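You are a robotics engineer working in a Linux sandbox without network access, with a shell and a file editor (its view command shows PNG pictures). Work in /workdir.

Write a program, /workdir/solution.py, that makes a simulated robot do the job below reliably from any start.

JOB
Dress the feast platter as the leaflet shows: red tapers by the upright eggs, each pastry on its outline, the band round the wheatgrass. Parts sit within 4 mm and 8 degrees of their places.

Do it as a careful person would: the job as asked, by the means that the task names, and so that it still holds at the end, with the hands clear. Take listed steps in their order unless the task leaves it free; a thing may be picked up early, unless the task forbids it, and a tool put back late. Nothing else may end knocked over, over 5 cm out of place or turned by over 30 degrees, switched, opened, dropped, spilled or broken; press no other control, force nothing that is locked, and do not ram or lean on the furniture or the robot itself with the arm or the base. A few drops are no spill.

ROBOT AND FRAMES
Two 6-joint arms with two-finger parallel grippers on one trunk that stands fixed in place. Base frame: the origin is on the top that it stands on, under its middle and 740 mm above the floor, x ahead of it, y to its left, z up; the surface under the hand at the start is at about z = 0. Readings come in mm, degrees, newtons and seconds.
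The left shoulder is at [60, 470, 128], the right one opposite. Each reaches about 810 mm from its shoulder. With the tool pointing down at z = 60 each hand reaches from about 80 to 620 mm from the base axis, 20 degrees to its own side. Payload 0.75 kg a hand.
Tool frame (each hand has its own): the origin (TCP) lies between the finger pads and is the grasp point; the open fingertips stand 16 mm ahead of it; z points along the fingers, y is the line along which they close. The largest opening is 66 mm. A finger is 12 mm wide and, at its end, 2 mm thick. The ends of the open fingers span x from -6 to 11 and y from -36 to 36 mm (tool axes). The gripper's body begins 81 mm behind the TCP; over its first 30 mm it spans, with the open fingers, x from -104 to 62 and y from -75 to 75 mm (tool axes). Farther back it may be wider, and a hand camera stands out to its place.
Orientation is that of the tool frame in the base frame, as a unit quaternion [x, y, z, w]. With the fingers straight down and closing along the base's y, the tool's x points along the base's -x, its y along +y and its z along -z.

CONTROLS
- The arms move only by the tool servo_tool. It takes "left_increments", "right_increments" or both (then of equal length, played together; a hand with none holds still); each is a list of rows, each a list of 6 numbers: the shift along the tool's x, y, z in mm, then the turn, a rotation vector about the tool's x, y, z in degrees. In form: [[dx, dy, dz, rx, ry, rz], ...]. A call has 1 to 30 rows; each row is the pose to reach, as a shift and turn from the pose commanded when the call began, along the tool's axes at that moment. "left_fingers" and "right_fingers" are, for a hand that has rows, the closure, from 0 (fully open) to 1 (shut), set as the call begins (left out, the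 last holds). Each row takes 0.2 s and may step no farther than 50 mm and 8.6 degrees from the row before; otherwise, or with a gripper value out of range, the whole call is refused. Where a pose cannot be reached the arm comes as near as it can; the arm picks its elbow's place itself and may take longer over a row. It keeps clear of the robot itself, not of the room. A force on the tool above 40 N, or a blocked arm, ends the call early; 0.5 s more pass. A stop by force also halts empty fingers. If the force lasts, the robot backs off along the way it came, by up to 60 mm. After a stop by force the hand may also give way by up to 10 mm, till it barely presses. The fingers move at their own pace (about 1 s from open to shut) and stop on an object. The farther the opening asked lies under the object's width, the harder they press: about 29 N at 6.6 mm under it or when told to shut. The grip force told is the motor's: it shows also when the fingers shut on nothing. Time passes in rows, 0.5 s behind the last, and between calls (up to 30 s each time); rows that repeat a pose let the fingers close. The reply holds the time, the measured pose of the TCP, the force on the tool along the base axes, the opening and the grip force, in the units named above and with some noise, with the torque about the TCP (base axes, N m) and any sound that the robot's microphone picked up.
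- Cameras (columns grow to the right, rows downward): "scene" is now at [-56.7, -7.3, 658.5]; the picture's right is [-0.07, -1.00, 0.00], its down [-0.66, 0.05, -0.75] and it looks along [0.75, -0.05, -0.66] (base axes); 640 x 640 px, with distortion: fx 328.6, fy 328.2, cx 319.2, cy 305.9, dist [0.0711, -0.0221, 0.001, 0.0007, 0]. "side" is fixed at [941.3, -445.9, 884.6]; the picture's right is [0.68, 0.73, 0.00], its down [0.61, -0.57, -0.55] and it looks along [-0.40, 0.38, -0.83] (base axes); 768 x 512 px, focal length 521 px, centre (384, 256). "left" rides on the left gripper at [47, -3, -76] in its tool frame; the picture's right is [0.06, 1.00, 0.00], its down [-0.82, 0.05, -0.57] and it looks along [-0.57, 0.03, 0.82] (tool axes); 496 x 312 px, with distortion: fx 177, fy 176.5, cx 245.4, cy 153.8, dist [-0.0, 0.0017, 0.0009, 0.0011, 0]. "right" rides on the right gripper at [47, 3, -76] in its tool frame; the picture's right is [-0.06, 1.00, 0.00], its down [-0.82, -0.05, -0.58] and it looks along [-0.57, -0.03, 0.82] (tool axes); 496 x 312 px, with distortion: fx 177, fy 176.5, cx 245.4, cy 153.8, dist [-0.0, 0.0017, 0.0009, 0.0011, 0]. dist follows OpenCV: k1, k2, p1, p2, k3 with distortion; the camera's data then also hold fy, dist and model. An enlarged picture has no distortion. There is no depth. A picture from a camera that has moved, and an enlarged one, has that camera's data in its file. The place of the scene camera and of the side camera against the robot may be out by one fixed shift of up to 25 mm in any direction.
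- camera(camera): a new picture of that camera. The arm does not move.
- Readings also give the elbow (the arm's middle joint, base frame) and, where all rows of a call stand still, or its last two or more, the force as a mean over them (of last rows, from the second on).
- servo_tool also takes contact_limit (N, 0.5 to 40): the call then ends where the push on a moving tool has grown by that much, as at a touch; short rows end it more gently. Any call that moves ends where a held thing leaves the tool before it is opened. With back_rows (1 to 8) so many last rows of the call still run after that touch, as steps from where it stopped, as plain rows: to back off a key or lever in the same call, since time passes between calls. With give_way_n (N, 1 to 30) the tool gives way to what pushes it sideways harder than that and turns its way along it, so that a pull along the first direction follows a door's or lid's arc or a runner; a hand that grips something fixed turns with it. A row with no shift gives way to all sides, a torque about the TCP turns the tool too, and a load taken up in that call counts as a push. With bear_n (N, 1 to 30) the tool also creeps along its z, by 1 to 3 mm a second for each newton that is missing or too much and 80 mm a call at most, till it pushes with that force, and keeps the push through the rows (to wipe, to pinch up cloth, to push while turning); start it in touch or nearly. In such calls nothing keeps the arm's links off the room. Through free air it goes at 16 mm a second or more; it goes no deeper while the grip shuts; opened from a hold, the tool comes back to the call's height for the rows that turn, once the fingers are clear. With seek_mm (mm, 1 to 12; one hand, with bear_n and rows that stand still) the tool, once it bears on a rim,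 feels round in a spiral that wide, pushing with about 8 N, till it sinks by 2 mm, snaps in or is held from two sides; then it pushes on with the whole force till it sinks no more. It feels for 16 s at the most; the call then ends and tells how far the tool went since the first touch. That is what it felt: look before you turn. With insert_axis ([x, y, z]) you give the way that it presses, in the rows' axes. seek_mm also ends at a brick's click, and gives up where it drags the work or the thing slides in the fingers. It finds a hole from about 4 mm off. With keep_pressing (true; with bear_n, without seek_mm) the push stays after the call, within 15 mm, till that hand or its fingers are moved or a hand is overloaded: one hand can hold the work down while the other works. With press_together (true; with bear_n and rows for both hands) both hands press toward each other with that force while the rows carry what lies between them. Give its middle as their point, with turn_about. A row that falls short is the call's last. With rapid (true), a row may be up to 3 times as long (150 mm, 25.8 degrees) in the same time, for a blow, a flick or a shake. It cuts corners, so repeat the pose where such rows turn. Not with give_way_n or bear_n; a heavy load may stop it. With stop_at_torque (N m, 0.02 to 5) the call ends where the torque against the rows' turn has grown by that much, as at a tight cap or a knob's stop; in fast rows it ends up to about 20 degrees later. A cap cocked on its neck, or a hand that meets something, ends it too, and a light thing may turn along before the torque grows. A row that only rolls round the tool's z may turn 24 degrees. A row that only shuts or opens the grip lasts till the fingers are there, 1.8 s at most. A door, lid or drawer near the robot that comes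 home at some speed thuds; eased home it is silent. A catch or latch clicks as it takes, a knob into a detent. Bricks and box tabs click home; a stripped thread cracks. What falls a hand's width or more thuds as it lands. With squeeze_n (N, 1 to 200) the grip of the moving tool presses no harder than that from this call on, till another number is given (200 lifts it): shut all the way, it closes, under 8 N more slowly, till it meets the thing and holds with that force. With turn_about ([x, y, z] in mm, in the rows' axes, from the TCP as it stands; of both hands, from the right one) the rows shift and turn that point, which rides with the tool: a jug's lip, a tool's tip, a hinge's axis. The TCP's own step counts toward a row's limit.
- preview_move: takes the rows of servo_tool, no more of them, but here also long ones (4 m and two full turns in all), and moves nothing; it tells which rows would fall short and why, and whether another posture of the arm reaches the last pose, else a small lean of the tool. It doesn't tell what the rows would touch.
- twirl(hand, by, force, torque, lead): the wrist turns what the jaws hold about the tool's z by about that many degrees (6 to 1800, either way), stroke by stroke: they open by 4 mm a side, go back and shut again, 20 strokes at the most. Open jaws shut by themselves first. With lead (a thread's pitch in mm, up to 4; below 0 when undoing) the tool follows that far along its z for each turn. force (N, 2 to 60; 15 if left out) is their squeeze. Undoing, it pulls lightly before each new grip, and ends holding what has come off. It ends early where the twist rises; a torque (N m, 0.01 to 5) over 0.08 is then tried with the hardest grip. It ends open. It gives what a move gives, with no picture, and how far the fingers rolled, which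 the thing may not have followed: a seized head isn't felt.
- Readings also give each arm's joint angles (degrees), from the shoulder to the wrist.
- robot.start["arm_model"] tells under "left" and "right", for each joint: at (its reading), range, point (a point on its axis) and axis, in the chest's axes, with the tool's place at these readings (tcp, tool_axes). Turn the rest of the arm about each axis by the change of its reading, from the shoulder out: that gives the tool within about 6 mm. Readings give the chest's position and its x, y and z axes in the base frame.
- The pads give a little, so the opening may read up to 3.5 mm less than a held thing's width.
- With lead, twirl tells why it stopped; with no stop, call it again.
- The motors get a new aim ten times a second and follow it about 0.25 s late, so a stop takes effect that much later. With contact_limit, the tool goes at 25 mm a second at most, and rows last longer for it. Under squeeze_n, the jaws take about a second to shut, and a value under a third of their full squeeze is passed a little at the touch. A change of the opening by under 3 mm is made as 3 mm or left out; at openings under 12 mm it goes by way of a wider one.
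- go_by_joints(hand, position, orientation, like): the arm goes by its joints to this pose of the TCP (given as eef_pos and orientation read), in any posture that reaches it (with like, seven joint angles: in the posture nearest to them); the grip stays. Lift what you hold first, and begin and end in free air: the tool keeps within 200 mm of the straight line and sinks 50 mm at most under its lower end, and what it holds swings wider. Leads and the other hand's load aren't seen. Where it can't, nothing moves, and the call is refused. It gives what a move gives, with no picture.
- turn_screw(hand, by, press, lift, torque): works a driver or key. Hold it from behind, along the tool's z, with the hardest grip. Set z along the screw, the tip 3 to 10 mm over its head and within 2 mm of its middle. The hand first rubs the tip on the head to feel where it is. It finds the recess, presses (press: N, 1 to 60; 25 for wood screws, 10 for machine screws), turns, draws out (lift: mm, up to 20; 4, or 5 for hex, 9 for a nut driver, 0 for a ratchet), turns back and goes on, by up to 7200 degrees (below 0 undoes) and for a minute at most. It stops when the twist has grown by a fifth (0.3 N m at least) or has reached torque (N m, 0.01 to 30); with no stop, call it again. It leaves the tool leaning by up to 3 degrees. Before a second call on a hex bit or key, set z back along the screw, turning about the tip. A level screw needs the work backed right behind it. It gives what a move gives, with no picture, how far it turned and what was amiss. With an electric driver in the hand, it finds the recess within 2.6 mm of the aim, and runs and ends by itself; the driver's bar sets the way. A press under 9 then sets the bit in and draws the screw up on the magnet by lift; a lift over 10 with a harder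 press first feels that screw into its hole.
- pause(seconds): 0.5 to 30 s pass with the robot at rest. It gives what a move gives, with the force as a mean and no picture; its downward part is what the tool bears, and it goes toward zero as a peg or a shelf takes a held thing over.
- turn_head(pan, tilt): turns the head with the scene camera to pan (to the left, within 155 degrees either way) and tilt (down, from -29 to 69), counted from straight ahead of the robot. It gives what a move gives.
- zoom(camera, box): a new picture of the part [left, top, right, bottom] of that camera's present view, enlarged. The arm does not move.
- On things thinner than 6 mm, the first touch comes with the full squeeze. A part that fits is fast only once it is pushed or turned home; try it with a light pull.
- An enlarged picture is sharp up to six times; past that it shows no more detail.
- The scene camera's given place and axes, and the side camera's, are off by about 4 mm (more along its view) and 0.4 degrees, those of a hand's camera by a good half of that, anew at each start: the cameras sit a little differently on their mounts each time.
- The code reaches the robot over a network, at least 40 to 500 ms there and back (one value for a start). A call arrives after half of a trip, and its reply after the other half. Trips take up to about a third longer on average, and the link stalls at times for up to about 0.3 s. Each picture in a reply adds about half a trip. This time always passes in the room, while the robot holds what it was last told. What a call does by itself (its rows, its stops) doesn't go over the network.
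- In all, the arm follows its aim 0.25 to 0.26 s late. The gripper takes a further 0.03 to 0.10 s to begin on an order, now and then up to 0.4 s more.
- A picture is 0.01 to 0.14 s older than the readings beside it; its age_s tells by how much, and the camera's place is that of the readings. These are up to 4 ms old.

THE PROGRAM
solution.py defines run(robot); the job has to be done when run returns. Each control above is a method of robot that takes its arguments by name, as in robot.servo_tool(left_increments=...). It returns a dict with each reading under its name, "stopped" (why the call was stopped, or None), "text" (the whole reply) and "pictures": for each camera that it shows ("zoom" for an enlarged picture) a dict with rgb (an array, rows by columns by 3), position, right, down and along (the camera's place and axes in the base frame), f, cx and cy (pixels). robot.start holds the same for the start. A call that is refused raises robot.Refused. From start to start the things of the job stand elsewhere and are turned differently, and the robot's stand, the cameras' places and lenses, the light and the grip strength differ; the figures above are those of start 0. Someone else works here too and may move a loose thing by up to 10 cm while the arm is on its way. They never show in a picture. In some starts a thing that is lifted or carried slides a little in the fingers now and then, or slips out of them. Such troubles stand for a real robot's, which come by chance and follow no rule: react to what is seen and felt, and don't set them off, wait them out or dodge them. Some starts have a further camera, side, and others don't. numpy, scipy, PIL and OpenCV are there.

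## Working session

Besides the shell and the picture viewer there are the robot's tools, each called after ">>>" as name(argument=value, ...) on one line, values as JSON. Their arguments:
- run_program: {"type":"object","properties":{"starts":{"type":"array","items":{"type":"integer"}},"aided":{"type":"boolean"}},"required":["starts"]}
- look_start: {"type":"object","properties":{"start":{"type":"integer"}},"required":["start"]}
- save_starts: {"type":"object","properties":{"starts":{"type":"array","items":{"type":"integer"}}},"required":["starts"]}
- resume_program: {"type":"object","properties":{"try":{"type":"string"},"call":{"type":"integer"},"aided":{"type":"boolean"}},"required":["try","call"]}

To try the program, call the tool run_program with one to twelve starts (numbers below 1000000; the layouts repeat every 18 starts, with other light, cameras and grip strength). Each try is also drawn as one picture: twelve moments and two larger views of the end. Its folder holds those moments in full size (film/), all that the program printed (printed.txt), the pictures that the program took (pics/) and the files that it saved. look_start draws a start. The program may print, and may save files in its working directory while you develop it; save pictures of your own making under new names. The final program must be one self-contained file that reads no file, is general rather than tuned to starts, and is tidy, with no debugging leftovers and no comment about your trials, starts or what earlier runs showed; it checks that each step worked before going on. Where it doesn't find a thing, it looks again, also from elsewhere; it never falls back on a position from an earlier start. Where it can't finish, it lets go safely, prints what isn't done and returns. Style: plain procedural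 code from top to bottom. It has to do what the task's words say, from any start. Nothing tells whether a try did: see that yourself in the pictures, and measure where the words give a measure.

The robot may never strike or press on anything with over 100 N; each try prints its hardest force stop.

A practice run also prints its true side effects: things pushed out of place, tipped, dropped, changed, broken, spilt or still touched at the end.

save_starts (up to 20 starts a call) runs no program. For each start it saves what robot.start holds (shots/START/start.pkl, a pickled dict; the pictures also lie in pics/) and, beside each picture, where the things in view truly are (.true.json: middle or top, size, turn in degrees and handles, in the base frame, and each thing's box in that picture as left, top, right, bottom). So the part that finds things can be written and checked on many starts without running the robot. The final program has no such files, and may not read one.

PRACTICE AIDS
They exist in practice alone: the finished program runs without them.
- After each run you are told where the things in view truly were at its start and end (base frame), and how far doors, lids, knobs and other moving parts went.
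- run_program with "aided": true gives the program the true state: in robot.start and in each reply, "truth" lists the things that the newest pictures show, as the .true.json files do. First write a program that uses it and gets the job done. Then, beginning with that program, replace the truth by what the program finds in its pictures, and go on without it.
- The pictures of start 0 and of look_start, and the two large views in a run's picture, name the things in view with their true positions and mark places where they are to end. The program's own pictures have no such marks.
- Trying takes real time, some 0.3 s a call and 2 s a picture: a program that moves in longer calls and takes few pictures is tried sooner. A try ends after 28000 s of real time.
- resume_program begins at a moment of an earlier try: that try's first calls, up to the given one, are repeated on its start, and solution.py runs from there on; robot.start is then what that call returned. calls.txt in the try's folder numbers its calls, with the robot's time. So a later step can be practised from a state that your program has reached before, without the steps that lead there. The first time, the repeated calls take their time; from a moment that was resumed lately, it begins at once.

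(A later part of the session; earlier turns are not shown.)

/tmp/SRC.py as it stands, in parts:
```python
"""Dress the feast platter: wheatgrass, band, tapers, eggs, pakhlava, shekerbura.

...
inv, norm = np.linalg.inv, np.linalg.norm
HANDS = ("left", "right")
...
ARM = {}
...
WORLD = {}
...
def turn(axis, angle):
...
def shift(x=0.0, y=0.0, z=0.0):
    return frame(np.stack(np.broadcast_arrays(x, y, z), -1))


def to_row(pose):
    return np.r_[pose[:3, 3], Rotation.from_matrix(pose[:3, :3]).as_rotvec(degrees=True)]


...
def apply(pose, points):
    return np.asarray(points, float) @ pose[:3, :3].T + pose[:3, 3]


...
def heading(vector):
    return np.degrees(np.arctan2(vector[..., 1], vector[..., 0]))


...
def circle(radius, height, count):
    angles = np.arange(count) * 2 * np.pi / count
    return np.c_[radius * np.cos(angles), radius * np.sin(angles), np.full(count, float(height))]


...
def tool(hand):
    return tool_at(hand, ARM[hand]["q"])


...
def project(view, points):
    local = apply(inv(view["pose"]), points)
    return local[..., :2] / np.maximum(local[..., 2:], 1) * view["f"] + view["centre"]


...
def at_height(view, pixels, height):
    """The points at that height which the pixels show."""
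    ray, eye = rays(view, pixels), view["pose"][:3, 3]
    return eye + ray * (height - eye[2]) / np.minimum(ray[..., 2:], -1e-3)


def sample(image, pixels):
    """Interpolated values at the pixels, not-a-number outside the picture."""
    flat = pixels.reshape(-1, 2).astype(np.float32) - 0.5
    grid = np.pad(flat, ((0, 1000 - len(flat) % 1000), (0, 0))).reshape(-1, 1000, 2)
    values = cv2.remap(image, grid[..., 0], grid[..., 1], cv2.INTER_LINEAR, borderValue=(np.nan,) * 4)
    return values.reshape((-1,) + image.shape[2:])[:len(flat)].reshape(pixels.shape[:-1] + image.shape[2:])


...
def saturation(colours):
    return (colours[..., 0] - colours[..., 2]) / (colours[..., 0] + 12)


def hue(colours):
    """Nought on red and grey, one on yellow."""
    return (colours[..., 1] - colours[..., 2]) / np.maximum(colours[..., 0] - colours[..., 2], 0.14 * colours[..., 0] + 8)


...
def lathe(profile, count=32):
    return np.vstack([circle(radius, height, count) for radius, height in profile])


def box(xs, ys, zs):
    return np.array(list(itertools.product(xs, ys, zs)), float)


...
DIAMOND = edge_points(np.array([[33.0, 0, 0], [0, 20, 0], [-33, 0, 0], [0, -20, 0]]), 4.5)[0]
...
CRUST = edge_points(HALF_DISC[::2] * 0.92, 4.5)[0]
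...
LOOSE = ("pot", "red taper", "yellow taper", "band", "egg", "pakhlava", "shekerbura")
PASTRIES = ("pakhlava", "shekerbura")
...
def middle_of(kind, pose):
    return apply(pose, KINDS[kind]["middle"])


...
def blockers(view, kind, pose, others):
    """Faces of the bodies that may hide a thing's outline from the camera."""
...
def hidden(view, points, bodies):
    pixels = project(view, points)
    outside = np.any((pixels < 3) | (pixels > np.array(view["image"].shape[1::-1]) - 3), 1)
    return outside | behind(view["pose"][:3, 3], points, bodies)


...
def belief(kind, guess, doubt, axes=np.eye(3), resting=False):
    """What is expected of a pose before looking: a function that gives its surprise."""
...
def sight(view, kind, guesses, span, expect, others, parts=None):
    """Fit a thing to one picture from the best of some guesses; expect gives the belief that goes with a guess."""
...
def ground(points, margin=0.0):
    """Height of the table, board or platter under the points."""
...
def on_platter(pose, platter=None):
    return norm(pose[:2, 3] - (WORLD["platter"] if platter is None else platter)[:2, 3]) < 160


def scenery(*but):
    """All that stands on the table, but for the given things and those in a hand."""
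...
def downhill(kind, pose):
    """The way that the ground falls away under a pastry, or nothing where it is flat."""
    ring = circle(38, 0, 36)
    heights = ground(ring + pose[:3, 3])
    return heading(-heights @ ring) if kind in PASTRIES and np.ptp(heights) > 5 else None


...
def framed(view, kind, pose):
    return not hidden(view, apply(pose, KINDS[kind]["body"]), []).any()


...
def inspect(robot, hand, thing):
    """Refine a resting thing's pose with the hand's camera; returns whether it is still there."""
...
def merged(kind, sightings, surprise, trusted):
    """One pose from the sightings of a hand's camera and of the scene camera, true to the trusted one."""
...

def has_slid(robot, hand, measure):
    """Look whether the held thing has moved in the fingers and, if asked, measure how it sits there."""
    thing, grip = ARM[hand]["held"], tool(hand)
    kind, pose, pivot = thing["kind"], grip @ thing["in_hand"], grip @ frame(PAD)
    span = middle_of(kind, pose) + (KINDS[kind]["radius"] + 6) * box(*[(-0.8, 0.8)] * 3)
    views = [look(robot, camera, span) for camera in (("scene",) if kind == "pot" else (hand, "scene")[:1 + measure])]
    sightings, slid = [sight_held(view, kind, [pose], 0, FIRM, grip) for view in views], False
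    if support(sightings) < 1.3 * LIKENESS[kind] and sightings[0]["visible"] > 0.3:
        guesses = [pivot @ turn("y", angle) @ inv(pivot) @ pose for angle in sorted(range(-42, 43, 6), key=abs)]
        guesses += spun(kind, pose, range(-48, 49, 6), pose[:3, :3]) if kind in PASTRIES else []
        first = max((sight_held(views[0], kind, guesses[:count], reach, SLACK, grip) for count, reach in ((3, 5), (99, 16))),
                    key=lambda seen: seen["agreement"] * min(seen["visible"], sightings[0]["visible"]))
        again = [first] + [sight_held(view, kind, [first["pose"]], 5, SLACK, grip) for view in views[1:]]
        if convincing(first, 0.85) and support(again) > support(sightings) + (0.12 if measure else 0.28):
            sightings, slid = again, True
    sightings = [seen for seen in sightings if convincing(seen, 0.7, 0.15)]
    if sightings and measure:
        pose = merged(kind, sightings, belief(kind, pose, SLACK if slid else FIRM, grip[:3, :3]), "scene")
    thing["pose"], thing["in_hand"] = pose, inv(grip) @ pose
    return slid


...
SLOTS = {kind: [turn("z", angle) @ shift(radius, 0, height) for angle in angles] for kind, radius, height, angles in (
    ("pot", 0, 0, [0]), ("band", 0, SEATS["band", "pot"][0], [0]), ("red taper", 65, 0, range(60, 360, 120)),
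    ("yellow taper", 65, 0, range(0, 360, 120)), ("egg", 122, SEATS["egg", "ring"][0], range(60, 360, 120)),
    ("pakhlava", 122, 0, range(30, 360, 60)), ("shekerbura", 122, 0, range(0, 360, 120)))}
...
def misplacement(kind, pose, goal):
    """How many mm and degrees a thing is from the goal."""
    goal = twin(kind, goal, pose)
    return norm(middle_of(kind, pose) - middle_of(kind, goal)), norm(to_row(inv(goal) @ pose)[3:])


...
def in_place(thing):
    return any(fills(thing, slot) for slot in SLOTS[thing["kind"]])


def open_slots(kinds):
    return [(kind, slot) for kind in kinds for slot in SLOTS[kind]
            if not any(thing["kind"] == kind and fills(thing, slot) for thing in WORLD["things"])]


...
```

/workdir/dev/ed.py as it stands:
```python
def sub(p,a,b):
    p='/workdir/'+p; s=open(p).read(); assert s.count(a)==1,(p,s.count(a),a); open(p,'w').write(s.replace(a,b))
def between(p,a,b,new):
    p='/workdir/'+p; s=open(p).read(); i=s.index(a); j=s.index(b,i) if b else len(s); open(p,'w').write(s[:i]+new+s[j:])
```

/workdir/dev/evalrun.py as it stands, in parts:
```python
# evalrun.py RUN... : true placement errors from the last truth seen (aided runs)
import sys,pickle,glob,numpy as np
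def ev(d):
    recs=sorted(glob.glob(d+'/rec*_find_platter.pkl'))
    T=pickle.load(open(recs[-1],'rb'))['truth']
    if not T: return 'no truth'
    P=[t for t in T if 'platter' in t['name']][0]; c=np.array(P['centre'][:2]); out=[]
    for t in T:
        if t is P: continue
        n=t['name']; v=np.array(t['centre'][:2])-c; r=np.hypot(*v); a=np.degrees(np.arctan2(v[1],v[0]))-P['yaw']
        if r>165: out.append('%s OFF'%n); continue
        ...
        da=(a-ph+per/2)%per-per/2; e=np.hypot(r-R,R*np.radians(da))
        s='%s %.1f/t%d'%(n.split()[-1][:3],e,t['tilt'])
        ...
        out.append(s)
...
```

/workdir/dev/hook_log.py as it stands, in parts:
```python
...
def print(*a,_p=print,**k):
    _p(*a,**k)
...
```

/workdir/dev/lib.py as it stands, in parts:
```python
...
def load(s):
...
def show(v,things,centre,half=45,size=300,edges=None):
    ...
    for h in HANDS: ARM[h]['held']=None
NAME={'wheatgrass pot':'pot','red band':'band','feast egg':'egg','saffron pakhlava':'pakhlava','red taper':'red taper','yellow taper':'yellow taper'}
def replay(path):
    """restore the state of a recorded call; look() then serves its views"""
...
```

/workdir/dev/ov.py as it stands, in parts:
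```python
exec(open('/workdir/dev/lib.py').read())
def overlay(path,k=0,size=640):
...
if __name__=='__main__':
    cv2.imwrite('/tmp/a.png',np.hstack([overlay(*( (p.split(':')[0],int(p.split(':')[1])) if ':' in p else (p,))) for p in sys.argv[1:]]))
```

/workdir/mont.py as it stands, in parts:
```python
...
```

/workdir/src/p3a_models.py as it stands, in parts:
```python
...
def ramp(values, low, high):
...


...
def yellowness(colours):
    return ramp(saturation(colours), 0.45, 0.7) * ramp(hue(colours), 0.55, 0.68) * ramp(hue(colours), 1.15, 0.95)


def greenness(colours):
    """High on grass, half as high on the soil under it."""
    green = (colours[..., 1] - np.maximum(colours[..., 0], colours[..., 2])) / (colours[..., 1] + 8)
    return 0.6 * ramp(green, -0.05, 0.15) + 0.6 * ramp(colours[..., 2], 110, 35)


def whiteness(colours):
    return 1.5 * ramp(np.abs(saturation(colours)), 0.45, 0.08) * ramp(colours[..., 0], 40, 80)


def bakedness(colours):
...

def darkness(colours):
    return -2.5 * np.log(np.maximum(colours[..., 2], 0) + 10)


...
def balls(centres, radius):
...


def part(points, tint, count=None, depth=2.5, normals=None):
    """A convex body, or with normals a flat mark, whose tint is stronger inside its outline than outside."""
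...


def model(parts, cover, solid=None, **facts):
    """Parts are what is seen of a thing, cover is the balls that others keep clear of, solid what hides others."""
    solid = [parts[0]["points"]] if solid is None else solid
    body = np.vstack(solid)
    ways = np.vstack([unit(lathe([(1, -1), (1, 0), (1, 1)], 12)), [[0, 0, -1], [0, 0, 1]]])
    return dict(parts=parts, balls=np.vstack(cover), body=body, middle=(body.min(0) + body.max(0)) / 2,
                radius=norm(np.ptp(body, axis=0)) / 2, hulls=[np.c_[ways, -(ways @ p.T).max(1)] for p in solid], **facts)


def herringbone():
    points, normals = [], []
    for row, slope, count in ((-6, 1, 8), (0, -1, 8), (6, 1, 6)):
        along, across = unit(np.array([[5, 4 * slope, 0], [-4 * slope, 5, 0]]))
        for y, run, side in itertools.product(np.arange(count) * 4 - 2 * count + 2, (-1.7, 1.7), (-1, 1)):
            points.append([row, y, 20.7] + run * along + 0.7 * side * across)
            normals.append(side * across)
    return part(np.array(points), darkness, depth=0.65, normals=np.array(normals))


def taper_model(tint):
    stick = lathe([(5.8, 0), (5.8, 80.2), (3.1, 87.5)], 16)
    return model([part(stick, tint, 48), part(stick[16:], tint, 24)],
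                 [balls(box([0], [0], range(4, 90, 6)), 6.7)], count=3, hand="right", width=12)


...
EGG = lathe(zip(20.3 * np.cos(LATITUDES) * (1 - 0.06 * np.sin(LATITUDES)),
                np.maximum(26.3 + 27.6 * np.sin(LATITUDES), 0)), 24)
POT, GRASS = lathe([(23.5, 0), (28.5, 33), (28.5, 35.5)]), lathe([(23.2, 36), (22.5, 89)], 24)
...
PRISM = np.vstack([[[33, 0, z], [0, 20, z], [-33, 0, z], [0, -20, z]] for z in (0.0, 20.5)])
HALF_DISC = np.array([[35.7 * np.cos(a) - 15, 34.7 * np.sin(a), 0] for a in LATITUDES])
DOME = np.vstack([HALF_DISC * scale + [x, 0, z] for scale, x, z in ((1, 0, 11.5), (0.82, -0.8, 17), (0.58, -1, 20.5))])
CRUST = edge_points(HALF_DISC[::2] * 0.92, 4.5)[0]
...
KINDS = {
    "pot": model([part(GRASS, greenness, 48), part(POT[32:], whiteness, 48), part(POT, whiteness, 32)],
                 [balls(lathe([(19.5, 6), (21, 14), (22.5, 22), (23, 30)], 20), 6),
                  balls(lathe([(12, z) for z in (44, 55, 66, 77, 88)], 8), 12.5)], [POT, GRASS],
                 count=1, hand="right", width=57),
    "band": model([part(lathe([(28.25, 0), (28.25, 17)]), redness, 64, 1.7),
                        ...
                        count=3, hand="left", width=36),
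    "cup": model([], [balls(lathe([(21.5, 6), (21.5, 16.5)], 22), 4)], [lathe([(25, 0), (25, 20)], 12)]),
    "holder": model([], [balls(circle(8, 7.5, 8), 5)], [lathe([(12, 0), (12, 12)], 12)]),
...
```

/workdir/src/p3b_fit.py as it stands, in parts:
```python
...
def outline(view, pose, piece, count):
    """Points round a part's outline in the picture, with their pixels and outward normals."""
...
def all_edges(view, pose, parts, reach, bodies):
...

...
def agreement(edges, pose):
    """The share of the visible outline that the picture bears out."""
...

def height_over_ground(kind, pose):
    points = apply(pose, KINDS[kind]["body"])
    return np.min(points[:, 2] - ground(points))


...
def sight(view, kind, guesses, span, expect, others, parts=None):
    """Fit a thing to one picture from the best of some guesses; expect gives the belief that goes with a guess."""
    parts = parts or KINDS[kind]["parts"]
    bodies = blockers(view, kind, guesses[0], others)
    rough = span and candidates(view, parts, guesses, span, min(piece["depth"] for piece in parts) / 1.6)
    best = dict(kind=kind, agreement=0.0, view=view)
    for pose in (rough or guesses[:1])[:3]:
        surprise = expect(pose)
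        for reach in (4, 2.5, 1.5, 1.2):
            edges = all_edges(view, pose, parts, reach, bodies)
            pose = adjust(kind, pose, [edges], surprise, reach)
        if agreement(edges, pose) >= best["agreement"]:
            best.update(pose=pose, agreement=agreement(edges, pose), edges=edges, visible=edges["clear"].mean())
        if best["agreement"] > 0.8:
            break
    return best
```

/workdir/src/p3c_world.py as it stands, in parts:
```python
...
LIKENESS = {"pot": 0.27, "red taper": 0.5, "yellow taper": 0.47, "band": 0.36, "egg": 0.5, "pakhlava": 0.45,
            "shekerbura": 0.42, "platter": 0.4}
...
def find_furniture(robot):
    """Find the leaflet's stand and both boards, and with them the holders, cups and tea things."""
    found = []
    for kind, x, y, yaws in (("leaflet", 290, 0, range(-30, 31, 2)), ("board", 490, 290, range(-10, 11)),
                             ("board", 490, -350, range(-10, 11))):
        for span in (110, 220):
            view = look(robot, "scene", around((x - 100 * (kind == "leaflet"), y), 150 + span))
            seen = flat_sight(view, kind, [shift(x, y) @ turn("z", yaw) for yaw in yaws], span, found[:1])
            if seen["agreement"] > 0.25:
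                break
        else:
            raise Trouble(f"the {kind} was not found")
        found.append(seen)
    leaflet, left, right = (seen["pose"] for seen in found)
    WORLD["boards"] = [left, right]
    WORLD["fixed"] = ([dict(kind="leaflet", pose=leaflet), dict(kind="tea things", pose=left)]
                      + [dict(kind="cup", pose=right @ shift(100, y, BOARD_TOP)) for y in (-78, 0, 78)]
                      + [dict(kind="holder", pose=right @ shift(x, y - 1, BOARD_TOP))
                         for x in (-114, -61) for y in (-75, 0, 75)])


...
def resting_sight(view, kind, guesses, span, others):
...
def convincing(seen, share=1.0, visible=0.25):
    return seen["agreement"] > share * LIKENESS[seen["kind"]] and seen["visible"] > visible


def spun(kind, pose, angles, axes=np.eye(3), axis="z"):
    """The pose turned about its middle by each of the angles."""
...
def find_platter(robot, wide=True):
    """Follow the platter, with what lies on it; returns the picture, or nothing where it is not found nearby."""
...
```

```bash
cd /workdir; cp -r src src_016; cat > /tmp/t.py <<'E'
exec(open('/workdir/dev/lib.py').read())
np.set_printoptions(precision=2)
SK={'pot':[(lathe([(12,55),(12,70)],8),greenness)],'band':[(lathe([(26.5,5),(26.5,13)],16),redness)],'red taper':[(box([0],[0],range(22,80,5)),redness)],'yellow taper':[(box([0],[0],range(22,80,5)),yellowness)],
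'egg':[(lathe([(12,24),(10,36)],8),redness)],'pakhlava':[(DIAMOND*.65+[0,0,20],glaze),(circle(1.5,24.5,4),paleness)],'shekerbura':[(CRUST*.75+[0,0,13],lambda c:hue(c)),(CRUST*.75+[0,0,13],saturation)]}
R={}
for s in (0,2,4,5,6,7,8,9,10,11,12,13):
    fs=sorted(glob.glob('runs/016_start%d/rec*_survey.pkl'%s))[1::3]+sorted(glob.glob('runs/016_start%d/rec*_has_slid.pkl'%s))[::5]
    for f in fs:
        r=replay(f)
        for v in r['views']:
            for t in WORLD['things']:
                held=[h for h in HANDS if ARM[h]['held'] is t]
                if 'has_slid' in f and not held: continue
                pose=tool(held[0])@t['in_hand'] if held else t['pose']; kind=t['kind']
                if not framed(v,kind,pose): continue
                if not held and on_platter(pose) and not in_place(t): continue
                b=blockers(v,kind,pose,scenery(t))
                for i,(p,tint) in enumerate(SK[kind]):
                    p=apply(pose,p); p=p[~hidden(v,p,b)]
                    if len(p)>=3: R.setdefault((kind,i,'scene' if v['camera']=='scene' else 'hand'),[]).append((np.mean(tint(sample(v['image'],project(v,p)))),s,f[-22:]))
            if 'survey' in f and v is r['views'][0]:
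                for kind,sl in open_slots(LOOSE):
                    pose=WORLD['platter']@sl; b=blockers(v,kind,pose,scenery())
                    for i,(p,tint) in enumerate(SK[kind]):
                        p=apply(pose,p); p=p[~hidden(v,p,b)]
                        if len(p)>=3: R.setdefault((kind,i,'EMPTY'),[]).append((np.mean(tint(sample(v['image'],project(v,p)))),s,f[-22:]))
for k in sorted(R):
    x=np.array([a[0] for a in R[k]]); o=np.argsort(x if k[2]!='EMPTY' else -x)[:2]
    print(k,len(x),np.percentile(x,[0,2,10,50,90,98,100]),[R[k][i][1:] for i in o])
E
time python /tmp/t.py
```

```text
('band', 0, 'EMPTY') 20 [0.   0.   0.   0.05 0.1  0.12 0.13] [(10, 't10/rec0036_survey.pkl'), (2, 'rt2/rec0036_survey.pkl')]
('band', 0, 'hand') 13 [0.81 0.82 0.83 0.94 0.99 1.   1.  ] [(2, '2/rec0103_has_slid.pkl'), (7, '7/rec0199_has_slid.pkl')]
('band', 0, 'scene') 224 [0.77 0.79 0.83 0.93 0.99 1.   1.  ] [(0, '0/rec0097_has_slid.pkl'), (8, 'rt8/rec0342_survey.pkl')]
('egg', 0, 'EMPTY') 145 [0.   0.02 0.17 0.3  0.44 0.99 1.  ] [(11, 't11/rec0796_survey.pkl'), (11, 't11/rec0906_survey.pkl')]
('egg', 0, 'hand') 27 [0.93 0.93 0.96 1.   1.   1.   1.  ] [(2, '2/rec0429_has_slid.pkl'), (0, '0/rec0384_has_slid.pkl')]
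('egg', 0, 'scene') 554 [0.82 0.91 0.94 0.99 1.   1.   1.  ] [(4, 'rt4/rec0871_survey.pkl'), (4, 'rt4/rec0871_survey.pkl')]
('pakhlava', 0, 'EMPTY') 776 [0.02 0.14 0.22 0.32 0.54 0.63 0.66] [(2, 'rt2/rec0036_survey.pkl'), (2, 'rt2/rec0186_survey.pkl')]
('pakhlava', 0, 'hand') 116 [0.39 0.45 0.56 0.74 0.86 0.97 1.  ] [(5, '5/rec0650_has_slid.pkl'), (4, '4/rec0451_has_slid.pkl')]
('pakhlava', 0, 'scene') 1174 [0.04 0.88 1.   1.   1.   1.   1.  ] [(2, 'rt2/rec0541_survey.pkl'), (2, 'rt2/rec0541_survey.pkl')]
('pakhlava', 1, 'EMPTY') 757 [0.   0.   0.   0.09 1.   1.   1.  ] [(2, 'rt2/rec0186_survey.pkl'), (0, 'rt0/rec0350_survey.pkl')]
('pakhlava', 1, 'hand') 113 [0.48 0.7  0.86 1.   1.   1.   1.  ] [(10, '0/rec0528_has_slid.pkl'), (8, '8/rec0440_has_slid.pkl')]
('pakhlava', 1, 'scene') 1160 [0.47 0.95 1.   1.   1.   1.   1.  ] [(9, 'rt9/rec0642_survey.pkl'), (9, 'rt9/rec0642_survey.pkl')]
('pot', 0, 'EMPTY') 14 [0.59 0.59 0.59 0.6  0.6  0.6  0.6 ] [(4, 'rt4/rec0036_survey.pkl'), (13, 't13/rec0036_survey.pkl')]
('pot', 0, 'scene') 225 [1.18 1.19 1.2  1.2  1.2  1.2  1.2 ] [(2, 'rt2/rec0884_survey.pkl'), (7, 'rt7/rec0039_survey.pkl')]
('red taper', 0, 'EMPTY') 151 [0.   0.   0.01 0.03 0.14 0.2  0.21] [(10, 't10/rec0036_survey.pkl'), (2, 'rt2/rec0114_survey.pkl')]
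('red taper', 0, 'hand') 18 [1. 1. 1. 1. 1. 1. 1.] [(0, '0/rec0128_has_slid.pkl'), (2, '2/rec0145_has_slid.pkl')]
('red taper', 0, 'scene') 593 [0.25 1.   1.   1.   1.   1.   1.  ] [(8, 'rt8/rec0585_survey.pkl'), (12, 't12/rec0516_survey.pkl')]
('shekerbura', 0, 'EMPTY') 487 [-0.05 -0.01  0.01  0.12  0.18  0.23  0.41] [(12, 't12/rec0102_survey.pkl'), (12, 't12/rec0183_survey.pkl')]
('shekerbura', 0, 'hand') 31 [0.61 0.61 0.61 0.65 0.68 0.69 0.7 ] [(11, '1/rec1022_has_slid.pkl'), (0, '0/rec1030_has_slid.pkl')]
('shekerbura', 0, 'scene') 631 [0.61 0.69 0.72 0.75 0.81 0.84 0.86] [(13, '3/rec0769_has_slid.pkl'), (7, '7/rec0711_has_slid.pkl')]
('shekerbura', 1, 'EMPTY') 487 [-0.01 -0.    0.    0.24  0.33  0.36  0.37] [(13, 't13/rec0125_survey.pkl'), (13, 't13/rec0534_survey.pkl')]
('shekerbura', 1, 'hand') 31 [0.32 0.32 0.34 0.38 0.43 0.44 0.45] [(13, '3/rec0741_has_slid.pkl'), (12, '2/rec0939_has_slid.pkl')]
('shekerbura', 1, 'scene') 631 [0.17 0.18 0.21 0.25 0.3  0.32 0.44] [(6, 'rt6/rec1163_survey.pkl'), (6, 'rt6/rec1013_survey.pkl')]
('yellow taper', 0, 'EMPTY') 185 [0.   0.   0.   0.   0.03 0.04 0.05] [(4, 'rt4/rec0187_survey.pkl'), (5, 'rt5/rec0036_survey.pkl')]
('yellow taper', 0, 'hand') 26 [0.5  0.6  0.81 0.93 1.   1.   1.  ] [(2, '2/rec0225_has_slid.pkl'), (2, '2/rec0182_has_slid.pkl')]
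('yellow taper', 0, 'scene') 733 [0.3  0.48 0.59 0.8  0.98 1.   1.  ] [(2, 'rt2/rec0036_survey.pkl'), (2, 'rt2/rec0114_survey.pkl')]
real	0m27.757s
user	0m26.542s
sys	0m0.812s
```

```bash
cd /workdir; cat > /tmp/t.py <<'E'
exec(open('/workdir/dev/lib.py').read())
np.set_printoptions(precision=2)
for s in (0,2,4,5,6,7,8,9,10,11,12,13):
    r=replay('runs/016_start%d/rec0036_survey.pkl'%s) if os.path.exists('runs/016_start%d/rec0036_survey.pkl'%s) else replay(sorted(glob.glob('runs/016_start%d/rec*_survey.pkl'%s))[1])
    C=[];B=[];Mo=[]
    for v in r['views']:
        for t in WORLD['things']:
            if t['kind']=='yellow taper' and framed(v,t['kind'],t['pose']) and not on_platter(t['pose']): C+=list(sample(v['image'],project(v,apply(t['pose'],box([0],[0],range(22,80,5))))))
            if t['kind']=='shekerbura' and framed(v,t['kind'],t['pose']): Mo+=list(sample(v['image'],project(v,apply(t['pose'],CRUST*.75+[0,0,13]))))
        p=apply(WORLD['boards'][0],box(range(-130,130,20),[-110,110],[10])); B+=list(sample(v['image'],project(v,p[~hidden(v,p,[])])))
    C=np.array(C);B=np.array(B);Mo=np.array(Mo); f=lambda x:np.percentile(x,[5,50,95])
    print(s,'yellow sat',f(saturation(C)),'hue',f(hue(C)),'| board sat',f(saturation(B)),'hue',f(hue(B)),'| moon hue',f(hue(Mo)),'R',f(Mo[:,0]).round())
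ims=[]
for f,kind in (('016_start8/rec0585','red taper'),('016_start12/rec0516','red taper'),('016_start2/rec0541','pakhlava'),('016_start9/rec0642','pakhlava')):
    r=replay('runs/%s_survey.pkl'%f); v=r['views'][0 if kind!='pakhlava' else -1]
    ims.append(show(v,[t for t in WORLD['things'] if t['kind']==kind],at_height(v,np.array(v['image'].shape[1::-1])/2,10),170,480))
cv2.imwrite('/tmp/a.png',np.hstack(ims))
E
python /tmp/t.py
```

```text
0 yellow sat [0.82 0.84 0.86] hue [0.58 0.63 0.66] | board sat [0.33 0.37 0.43] hue [0.52 0.63 0.67] | moon hue [0.65 0.74 0.82] R [179. 211. 231.]
2 yellow sat [0.82 0.84 0.87] hue [0.57 0.61 0.65] | board sat [0.34 0.38 0.61] hue [0.5  0.62 0.67] | moon hue [0.65 0.73 0.82] R [155. 206. 230.]
4 yellow sat [0.81 0.83 0.86] hue [0.61 0.65 0.68] | board sat [0.32 0.37 0.43] hue [0.56 0.62 0.67] | moon hue [0.69 0.75 0.8 ] R [165. 214. 230.]
5 yellow sat [0.79 0.83 0.85] hue [0.58 0.62 0.66] | board sat [0.3  0.33 0.73] hue [0.45 0.64 0.68] | moon hue [0.63 0.7  0.77] R [160. 201. 229.]
6 yellow sat [0.79 0.81 0.83] hue [0.62 0.67 0.71] | board sat [0.29 0.34 0.69] hue [0.41 0.64 0.71] | moon hue [0.7  0.79 0.94] R [155. 216. 217.]
7 yellow sat [0.81 0.83 0.85] hue [0.63 0.67 0.71] | board sat [0.3  0.36 0.7 ] hue [0.45 0.6  0.65] | moon hue [0.68 0.74 0.77] R [134. 223. 236.]
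8 yellow sat [0.82 0.83 0.85] hue [0.6  0.64 0.68] | board sat [0.34 0.39 0.61] hue [0.51 0.6  0.66] | moon hue [0.68 0.75 0.81] R [173. 211. 229.]
9 yellow sat [0.81 0.83 0.84] hue [0.6  0.64 0.68] | board sat [0.32 0.35 0.43] hue [0.59 0.68 0.7 ] | moon hue [0.64 0.76 0.8 ] R [155. 206. 223.]
10 yellow sat [0.79 0.82 0.85] hue [0.63 0.69 0.74] | board sat [0.3  0.33 0.39] hue [0.62 0.67 0.69] | moon hue [0.71 0.77 0.8 ] R [191. 216. 227.]
11 yellow sat [0.83 0.84 0.87] hue [0.59 0.64 0.67] | board sat [0.33 0.36 0.43] hue [0.57 0.61 0.67] | moon hue [0.67 0.77 0.83] R [152. 219. 231.]
12 yellow sat [0.77 0.81 0.84] hue [0.62 0.69 0.74] | board sat [0.28 0.33 0.41] hue [0.53 0.65 0.69] | moon hue [0.7  0.75 0.79] R [198. 221. 233.]
13 yellow sat [0.82 0.84 0.86] hue [0.61 0.65 0.68] | board sat [0.34 0.37 0.47] hue [0.46 0.61 0.66] | moon hue [0.65 0.74 0.8 ] R [125. 210. 230.]
```

View /tmp/a.png

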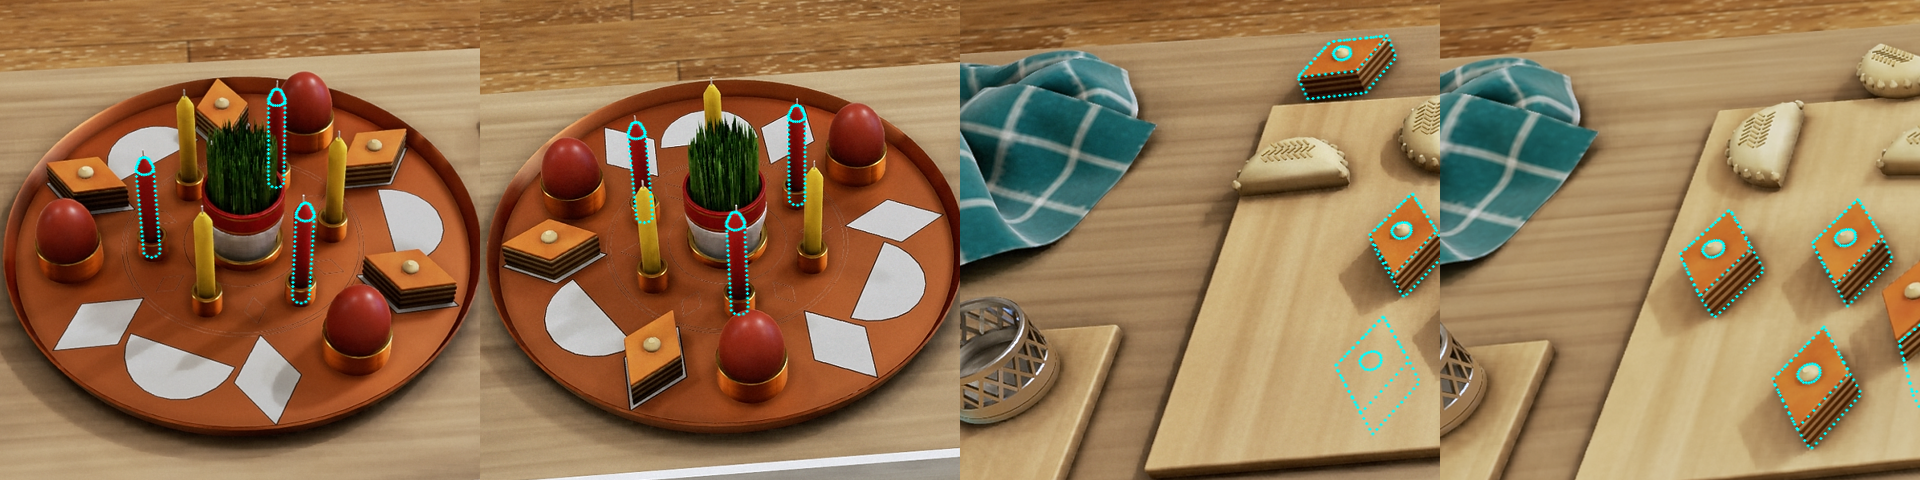

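```bash
cd /workdir; cat > /tmp/t.py <<'E'
exec(open('/workdir/dev/lib.py').read())
np.set_printoptions(precision=2)
D={k:[] for k in PASTRIES}; ims=[]
for s in (0,2,4,5,8,9,10,11,12,13):
    for f in sorted(glob.glob('runs/016_start%d/rec*_inspect.pkl'%s))[-8:]:
        r=replay(f); t=r['args'][1]; kind=t['kind']
        if kind not in PASTRIES or downhill(kind,t['pose']) is not None or on_platter(t['pose']): continue
        v=r['views'][0]; o=scenery(t)
        if not inspect(None,'left',t): continue
        ex=lambda p: belief(kind,p,[8,8,8,6,6,15])
        a=[sight(x,kind,[t['pose']],0,ex,o) for x in (v,t['view'])]
        p=merged(kind,a,ex(t['pose']),'left')
        flat=shift(*p[:2,3],ground(p[:3,3]))@turn('z',heading(p[:3,0])); d=to_row(inv(flat)@p); D[kind].append(d[2:5])
        if kind=='shekerbura' and len(ims)<8: ims.append(show(v,[dict(t,pose=flat)],middle_of(kind,p),45,480))
for k in D: x=np.array(D[k]); print(k,len(x),np.median(x,0),x.std(0))
cv2.imwrite('/tmp/a.png',np.vstack([np.hstack(ims[:4]),np.hstack(ims[4:8])]))
# table edge
for s in (0,2,4,5,6,7,8,9,10,11,12,13):
    r=replay('runs/016_start%d/rec0010_survey.pkl'%s); v=r['views'][0]; out=[]
    for y in (-150,100):
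        xs=np.arange(600,800.); c=np.mean([sample(v['image'],project(v,np.c_[xs,0*xs+WORLD['platter'][1,3]+y+d,0*xs])) for d in range(-20,21,2)],0); sat=saturation(c)
        g=np.convolve(np.nan_to_num(sat,nan=.5),[1,1,1,0,-1,-1,-1],'same'); g[:int(WORLD['platter'][0,3]+165-600)]=0; g[-5:]=0; out.append(xs[np.argmax(g)])
    print(s,out,[round(b[0,3]) for b in WORLD['boards']],round(WORLD['platter'][0,3]))
E
python /tmp/t.py
```

```text
pakhlava 18 [ 0.47 -0.05 -0.93] [0.5  0.94 0.89]
shekerbura 32 [ 1.01 -0.19  1.82] [0.75 0.63 0.97]
0 [np.float64(727.0), np.float64(726.0)] [483, 495] 516
2 [np.float64(738.0), np.float64(737.0)] [504, 506] 525
4 [np.float64(721.0), np.float64(722.0)] [490, 488] 509
5 [np.float64(737.0), np.float64(738.0)] [506, 503] 507
6 [np.float64(739.0), np.float64(738.0)] [505, 507] 526
7 [np.float64(673.0), np.float64(673.0)] [441, 441] 466
8 [np.float64(718.0), np.float64(718.0)] [474, 486] 506
9 [np.float64(728.0), np.float64(728.0)] [495, 496] 504
10 [np.float64(739.0), np.float64(738.0)] [532, 508] 506
11 [np.float64(742.0), np.float64(742.0)] [509, 510] 540
12 [np.float64(734.0), np.float64(733.0)] [487, 502] 540
13 [np.float64(730.0), np.float64(731.0)] [485, 498] 545
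```

View /tmp/a.png

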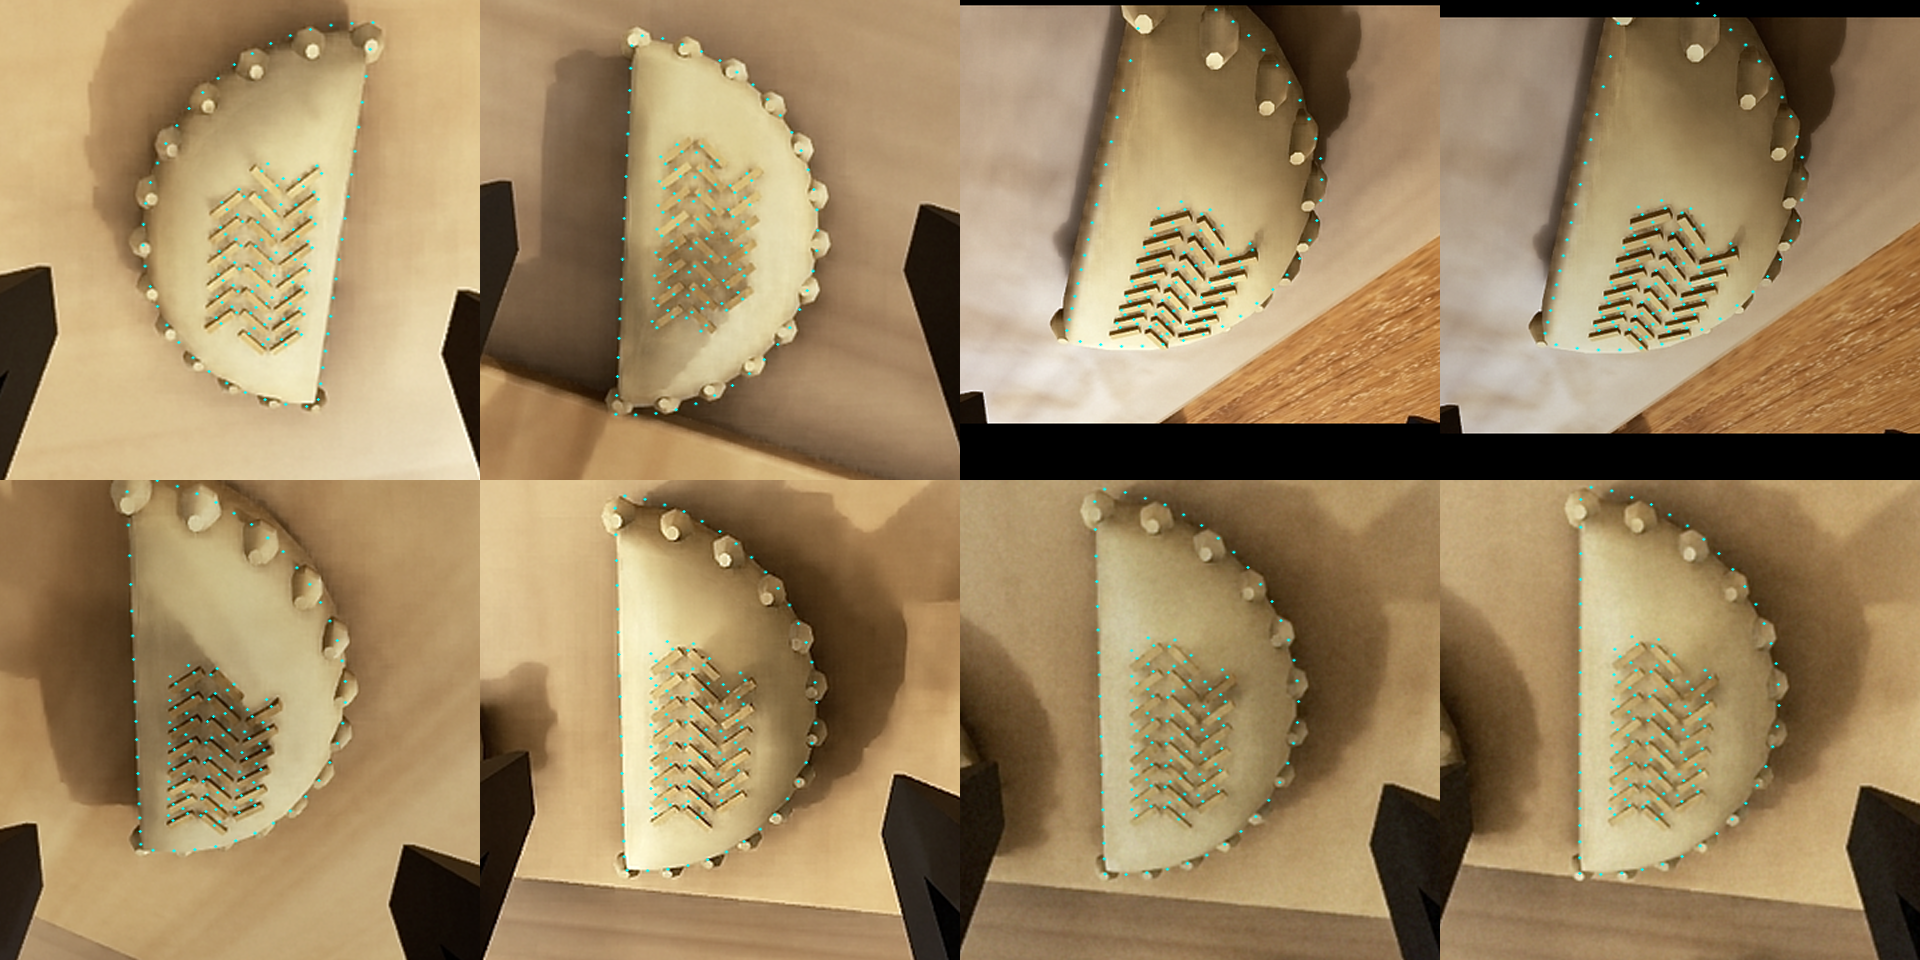

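```bash
cd /workdir
cat > /tmp/e.py <<'E'
exec(open('/workdir/dev/ed.py').read())
p='src/p3a_models.py'
sub(p,"ramp(saturation(colours), 0.45, 0.7) * ramp(hue(colours), 0.55, 0.68) *","ramp(saturation(colours), 0.48, 0.72) * ramp(hue(colours), 0.5, 0.62) *")
between(p,"def greenness","def whiteness",'''def greenness(colours):
    return ramp((colours[..., 1] - np.maximum(colours[..., 0], colours[..., 2])) / (colours[..., 1] + 8), -0.05, 0.15)


def leafiness(colours):
    """High on grass, half as high on the soil under it."""
    return 0.6 * greenness(colours) + 0.6 * ramp(colours[..., 2], 110, 35)


''')
sub(p,"def darkness(",'''def doughiness(colours):
    return ramp(hue(colours), 0.38, 0.58)


def darkness(''')
sub(p,'''    """Parts are what is seen of a thing, cover is the balls that others keep clear of, solid what hides others."""
''','''    """Parts are what is seen of a thing, cover is the balls that others keep clear of, solid what hides others.

    Among the facts, skin lists points inside the thing with the tint that shows there.
    """
''')
sub(p,"points.append([row, y, 20.7] + run","points.append([row + 0.6, y, 21.4 - 0.03 * row] + run")
sub(p,'''6.7)], count=3, hand="right", width=12)''','''6.7)],
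                 skin=[(box([0], [0], range(22, 80, 5)), tint)], count=3, hand="right", width=12)''')
sub(p,"DOME = np.vstack([HALF_DISC * scale + [x, 0, z] for scale, x, z in ((1, 0, 11.5), (0.82, -0.8, 17), (0.58, -1, 20.5))])",
"""DOME = apply(turn("y", 1.8), np.vstack([HALF_DISC * scale + [x, 0, z]
                                        for scale, x, z in ((1, 0, 12.2), (0.82, -0.8, 17.7), (0.58, -1, 21.2))]))""")
between(p,'    "pot": model(','    "cup": model','''    "pot": model([part(GRASS, leafiness, 48), part(POT[32:], whiteness, 48), part(POT, whiteness, 32)],
                 [balls(lathe([(19.5, 6), (21, 14), (22.5, 22), (23, 30)], 20), 6),
                  balls(lathe([(12, z) for z in (44, 55, 66, 77, 88)], 8), 12.5)],
                 [POT, lathe([(24, 36), (25.5, 98)])],
                 skin=[(lathe([(12, 58), (12, 72)], 8), greenness)], count=1, hand="right", width=57),
    "band": model([part(lathe([(28.25, 0), (28.25, 17)]), redness, 64, 1.7),
                   *[part(circle(24.8, z, 32), not_red, 24, 1.7) for z in (0, 17)]],
                  [balls(lathe([(24.8, 4), (24.8, 14)], 30), 4)],
                  skin=[(lathe([(26.5, 5), (26.5, 13)], 16), redness)], count=1, hand="right", width=56.5),
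    "red taper": taper_model(redness),
    "yellow taper": taper_model(yellowness),
    "egg": model([part(EGG, redness, 64)], [[[0, 0, 19, 19.5], [0, 0, 25, 21.2], [0, 0, 32, 19.3], [0, 0, 38, 16]]],
                 skin=[(lathe([(12, 26), (10, 38)], 8), redness)], count=3, hand="right", width=42),
    "pakhlava": model([part(PRISM, bakedness, 48), part(PRISM[4:], glaze, 32),
                       part(lathe([(5.2, 21.5), (5.7, 24), (2, 27.5)], 12), paleness, 24)],
                      [balls(np.vstack([DIAMOND * 0.88 + [0, 0, z] for z in (5, 12, 18)]), 2.8), [[0, 0, 16, 12]]],
                      skin=[(DIAMOND * 0.55 + [0, 0, 6], bakedness), (circle(1.5, 24.5, 4), paleness)],
                      count=6, hand="left", width=34.2),
    "shekerbura": model([herringbone(), part(DOME, creaminess, 48)],
                        [balls(np.vstack([CRUST + [0, 0, 5], CRUST + [0, 0, 12], CRUST * 0.7 + [0, 0, 18]]), 3.4),
                         balls(box([1], [-12, 0, 12], [10]), 11)], [np.vstack([HALF_DISC, DOME])],
                        skin=[(CRUST * 0.6 + [0, 0, 7], doughiness)], count=3, hand="left", width=36),
''')
sub(p,'''    return dict(parts=parts, balls=np.vstack(cover), body=body, middle=(body.min(0) + body.max(0)) / 2,
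                radius=norm(np.ptp(body, axis=0)) / 2, hulls=[np.c_[ways, -(ways @ p.T).max(1)] for p in solid], **facts)''',
'''    return dict(parts=parts, balls=np.vstack(cover), body=body, middle=(body.min(0) + body.max(0)) / 2,
                radius=norm(np.ptp(body, axis=0)) / 2, hulls=[np.c_[ways, -(ways @ p.T).max(1)] for p in solid],
                skin=skin, **facts)''')
sub(p,"def model(parts, cover, solid=None, **facts):","def model(parts, cover, solid=None, skin=(), **facts):")
sub(p,"    Among the facts, skin lists","    Skin lists")
p='src/p3b_fit.py'
sub(p,"def height_over_ground",'''def colouring(view, kind, pose, bodies):
    """How far the picture shows the thing's colours inside its outline."""
    shares = []
    for points, tint in KINDS[kind]["skin"]:
        points = apply(pose, points)
        points = points[~hidden(view, points, bodies)]
        shares += [np.mean(tint(sample(view["image"], project(view, points))))] if len(points) > 2 else []
    return min(shares, default=1.0)


def height_over_ground''')
sub(p,'''            best.update(pose=pose, agreement=agreement(edges, pose), edges=edges, visible=edges["clear"].mean())
''','''            best.update(pose=pose, agreement=agreement(edges, pose), edges=edges, visible=edges["clear"].mean(),
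                        colouring=colouring(view, kind, pose, bodies))
''')
p='src/p3c_world.py'
sub(p,'''    return seen["agreement"] > share * LIKENESS[seen["kind"]] and seen["visible"] > visible''',
'''    return seen["agreement"] > share * LIKENESS[seen["kind"]] and seen["visible"] > visible and seen["colouring"] > 0.5''')
E
python /tmp/e.py; cat > dev/t_recheck.py <<'E'
# for every recorded survey: how do the in-place things score at their pose, and what would a refit do
exec(open('/workdir/dev/lib.py').read())
out=[]
for d in sys.argv[2:]:
    for f in sorted(glob.glob(d+'/rec*_survey.pkl'))[3:45]:
        r=replay(f); v=find_platter(None)
        for t in WORLD['things']:
            kind,pose=t['kind'],t['pose']
            if not in_place(t): continue
            o=scenery(t); b=blockers(v,kind,pose,o); e=all_edges(v,pose,KINDS[kind]['parts'],1.2,b); a=agreement(e,pose)
            row=dict(f=f,kind=kind,clear=e['clear'].mean(),a=a,col=colouring(v,kind,pose,b))
            if row['clear']>=.3 and a<1.3*LIKENESS[kind]:
                s=resting_sight(v,kind,spun(kind,pose,(0,-6,6)),8,o)
                row.update(a2=s['agreement'],vis=s['visible'],col2=s['colouring'],mis=min(misplacement(kind,s['pose'],WORLD['platter']@x) for x in SLOTS[kind]),mis0=min(misplacement(kind,pose,WORLD['platter']@x) for x in SLOTS[kind]))
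            out.append(row)
        for kind,sl in open_slots(LOOSE):
            pose=WORLD['platter']@sl; b=blockers(v,kind,pose,scenery()); e=all_edges(v,pose,KINDS[kind]['parts'],1.2,b)
            out.append(dict(f=f,kind=kind+' EMPTY',clear=e['clear'].mean(),a=agreement(e,pose),col=colouring(v,kind,pose,b)))
pickle.dump(out,open(sys.argv[1],'wb'))
E
(python dev/t_recheck.py /tmp/r1.pkl runs/016_start{0,2,4,5,6} & python dev/t_recheck.py /tmp/r2.pkl runs/016_start{8,10,11,12,13}; wait); cat > /tmp/t.py <<'E'
import pickle,numpy as np
np.set_printoptions(precision=2,suppress=True,linewidth=200)
R=pickle.load(open('/tmp/r1.pkl','rb'))+pickle.load(open('/tmp/r2.pkl','rb'))
for k in sorted({r['kind'] for r in R}):
    x=[r for r in R if r['kind']==k and r['clear']>.3]; P=[0,1,10,50,90,99,100]
    print('%-18s'%k,len(x),'agree',np.percentile([r['a'] for r in x],P),'col',np.percentile([r['col'] for r in x],P))
for r in R:
    if 'a2' in r and r['a2']>r['a']+.1 and (r['mis'][0]>2.8 or r['mis'][1]>6): print(r['f'][13:-11],r['kind'],'clear %.2f a %.2f col %.2f -> a %.2f vis %.2f col %.2f'%tuple(r[k] for k in('clear','a','col','a2','vis','col2')),np.array(r['mis0']),np.array(r['mis']))
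E
python /tmp/t.py
```

```text
band               258 agree [0.14 0.25 0.54 0.68 0.79 0.85 0.87] col [0.8  0.86 0.9  0.98 1.   1.   1.  ]
band EMPTY         11 agree [0. 0. 0. 0. 0. 0. 0.] col [0.   0.   0.   0.   0.01 0.01 0.01]
egg                672 agree [0.07 0.17 0.38 0.61 0.8  0.95 0.99] col [0.79 0.82 0.88 0.97 1.   1.   1.  ]
egg EMPTY          372 agree [0.   0.   0.   0.   0.01 0.16 0.28] col [0.   0.   0.03 0.29 1.   1.   1.  ]
pakhlava           825 agree [0.23 0.32 0.42 0.52 0.62 0.71 0.73] col [0.38 0.62 0.71 0.85 0.95 0.98 1.  ]
pakhlava EMPTY     1287 agree [0.   0.   0.   0.01 0.03 0.07 0.11] col [0.   0.   0.   0.   0.   0.   0.05]
pot                341 agree [0.08 0.1  0.28 0.38 0.46 0.5  0.57] col [0.95 0.97 1.   1.   1.   1.   1.  ]Traceback (most recent call last):
  File "/tmp/t.py", line 6, in <module>
    print('%-18s'%k,len(x),'agree',np.percentile([r['a'] for r in x],P),'col',np.percentile([r['col'] for r in x],P))
                                   ~~~~~~~~~~~~~^^^^^^^^^^^^^^^^^^^^^^^
    return _quantile_unchecked(
        a, q, axis, out, overwrite_input, method, keepdims, weights)
    return _ureduce(a,
                    func=_quantile_ureduce_func,
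    ...<5 lines>...
                    overwrite_input=overwrite_input,
                    method=method)
    r = func(a, **kwargs)
    result = _quantile(arr,
                       quantiles=q,
    ...<2 lines>...
                       out=out,
                       weights=wgt)
    slices_having_nans = np.isnan(arr[-1, ...])
                                  ~~~^^^^^^^^^
IndexError: index -1 is out of bounds for axis 0 with size 0
```

```bash
cd /workdir; sed -i "s/    print('%-18s'%k/    if x: print('%-18s'%k/" /tmp/t.py; python /tmp/t.py | tail -n +7
```

```text
pot                341 agree [0.08 0.1  0.28 0.38 0.46 0.5  0.57] col [0.95 0.97 1.   1.   1.   1.   1.  ]
red taper          800 agree [0.02 0.23 0.47 0.63 0.74 0.82 0.9 ] col [0.9  0.98 1.   1.   1.   1.   1.  ]
red taper EMPTY    140 agree [0.   0.   0.   0.   0.01 0.06 0.09] col [0.   0.01 0.01 0.02 0.15 1.   1.  ]
shekerbura         138 agree [0.26 0.27 0.37 0.61 0.76 0.79 0.81] col [0.94 0.96 1.   1.   1.   1.   1.  ]
shekerbura EMPTY   918 agree [0.   0.   0.   0.04 0.07 0.1  0.12] col [0.   0.   0.   0.   0.   0.11 1.  ]
yellow taper       886 agree [0.05 0.3  0.53 0.64 0.74 0.84 0.87] col [0.63 0.79 0.94 1.   1.   1.   1.  ]
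yellow taper EMPTY 151 agree [0.   0.   0.   0.   0.05 0.14 0.14] col [0.   0.   0.   0.01 0.08 0.12 0.13]
t0/rec0268 pot clear 0.34 a 0.10 col 1.00 -> a 0.44 vis 0.39 col 1.00 [2.39 2.92] [3.1 3.8]
t4/rec0726 egg clear 0.47 a 0.48 col 0.87 -> a 0.65 vis 0.45 col 0.88 [0.52 4.08] [0.6  6.62]
t4/rec0904 egg clear 0.47 a 0.44 col 0.98 -> a 0.61 vis 0.45 col 0.97 [0.33 4.74] [0.45 6.07]
t6/rec0240 pot clear 0.37 a 0.14 col 1.00 -> a 0.37 vis 0.36 col 1.00 [1.05 0.21] [3.52 4.3 ]
t8/rec0670 egg clear 0.45 a 0.52 col 0.82 -> a 0.62 vis 0.45 col 0.84 [0.68 3.24] [0.74 6.38]
t10/rec0112 pot clear 0.46 a 0.28 col 1.00 -> a 0.41 vis 0.46 col 1.00 [0.85 0.18] [2.88 3.54]
t11/rec0589 red taper clear 0.42 a 0.37 col 1.00 -> a 0.48 vis 0.53 col 1.00 [0.83 1.09] [7.75 0.62]
t11/rec0618 red taper clear 0.42 a 0.35 col 1.00 -> a 0.47 vis 0.53 col 1.00 [0.83 1.09] [8.01 0.57]
t11/rec1008 pot clear 0.32 a 0.20 col 1.00 -> a 0.41 vis 0.39 col 1.00 [1.72 2.09] [4.39 5.34]
t13/rec0293 red taper clear 0.47 a 0.63 col 1.00 -> a 0.75 vis 0.36 col 1.00 [0.73 1.04] [7.96 1.  ]
t13/rec0318 red taper clear 0.47 a 0.63 col 1.00 -> a 0.73 vis 0.36 col 1.00 [0.73 1.04] [7.93 0.99]
t13/rec0357 red taper clear 0.47 a 0.63 col 1.00 -> a 0.74 vis 0.36 col 1.00 [0.73 1.04] [7.97 0.95]
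t13/rec0385 red taper clear 0.47 a 0.63 col 1.00 -> a 0.75 vis 0.38 col 1.00 [0.73 1.04] [7.08 0.82]
```

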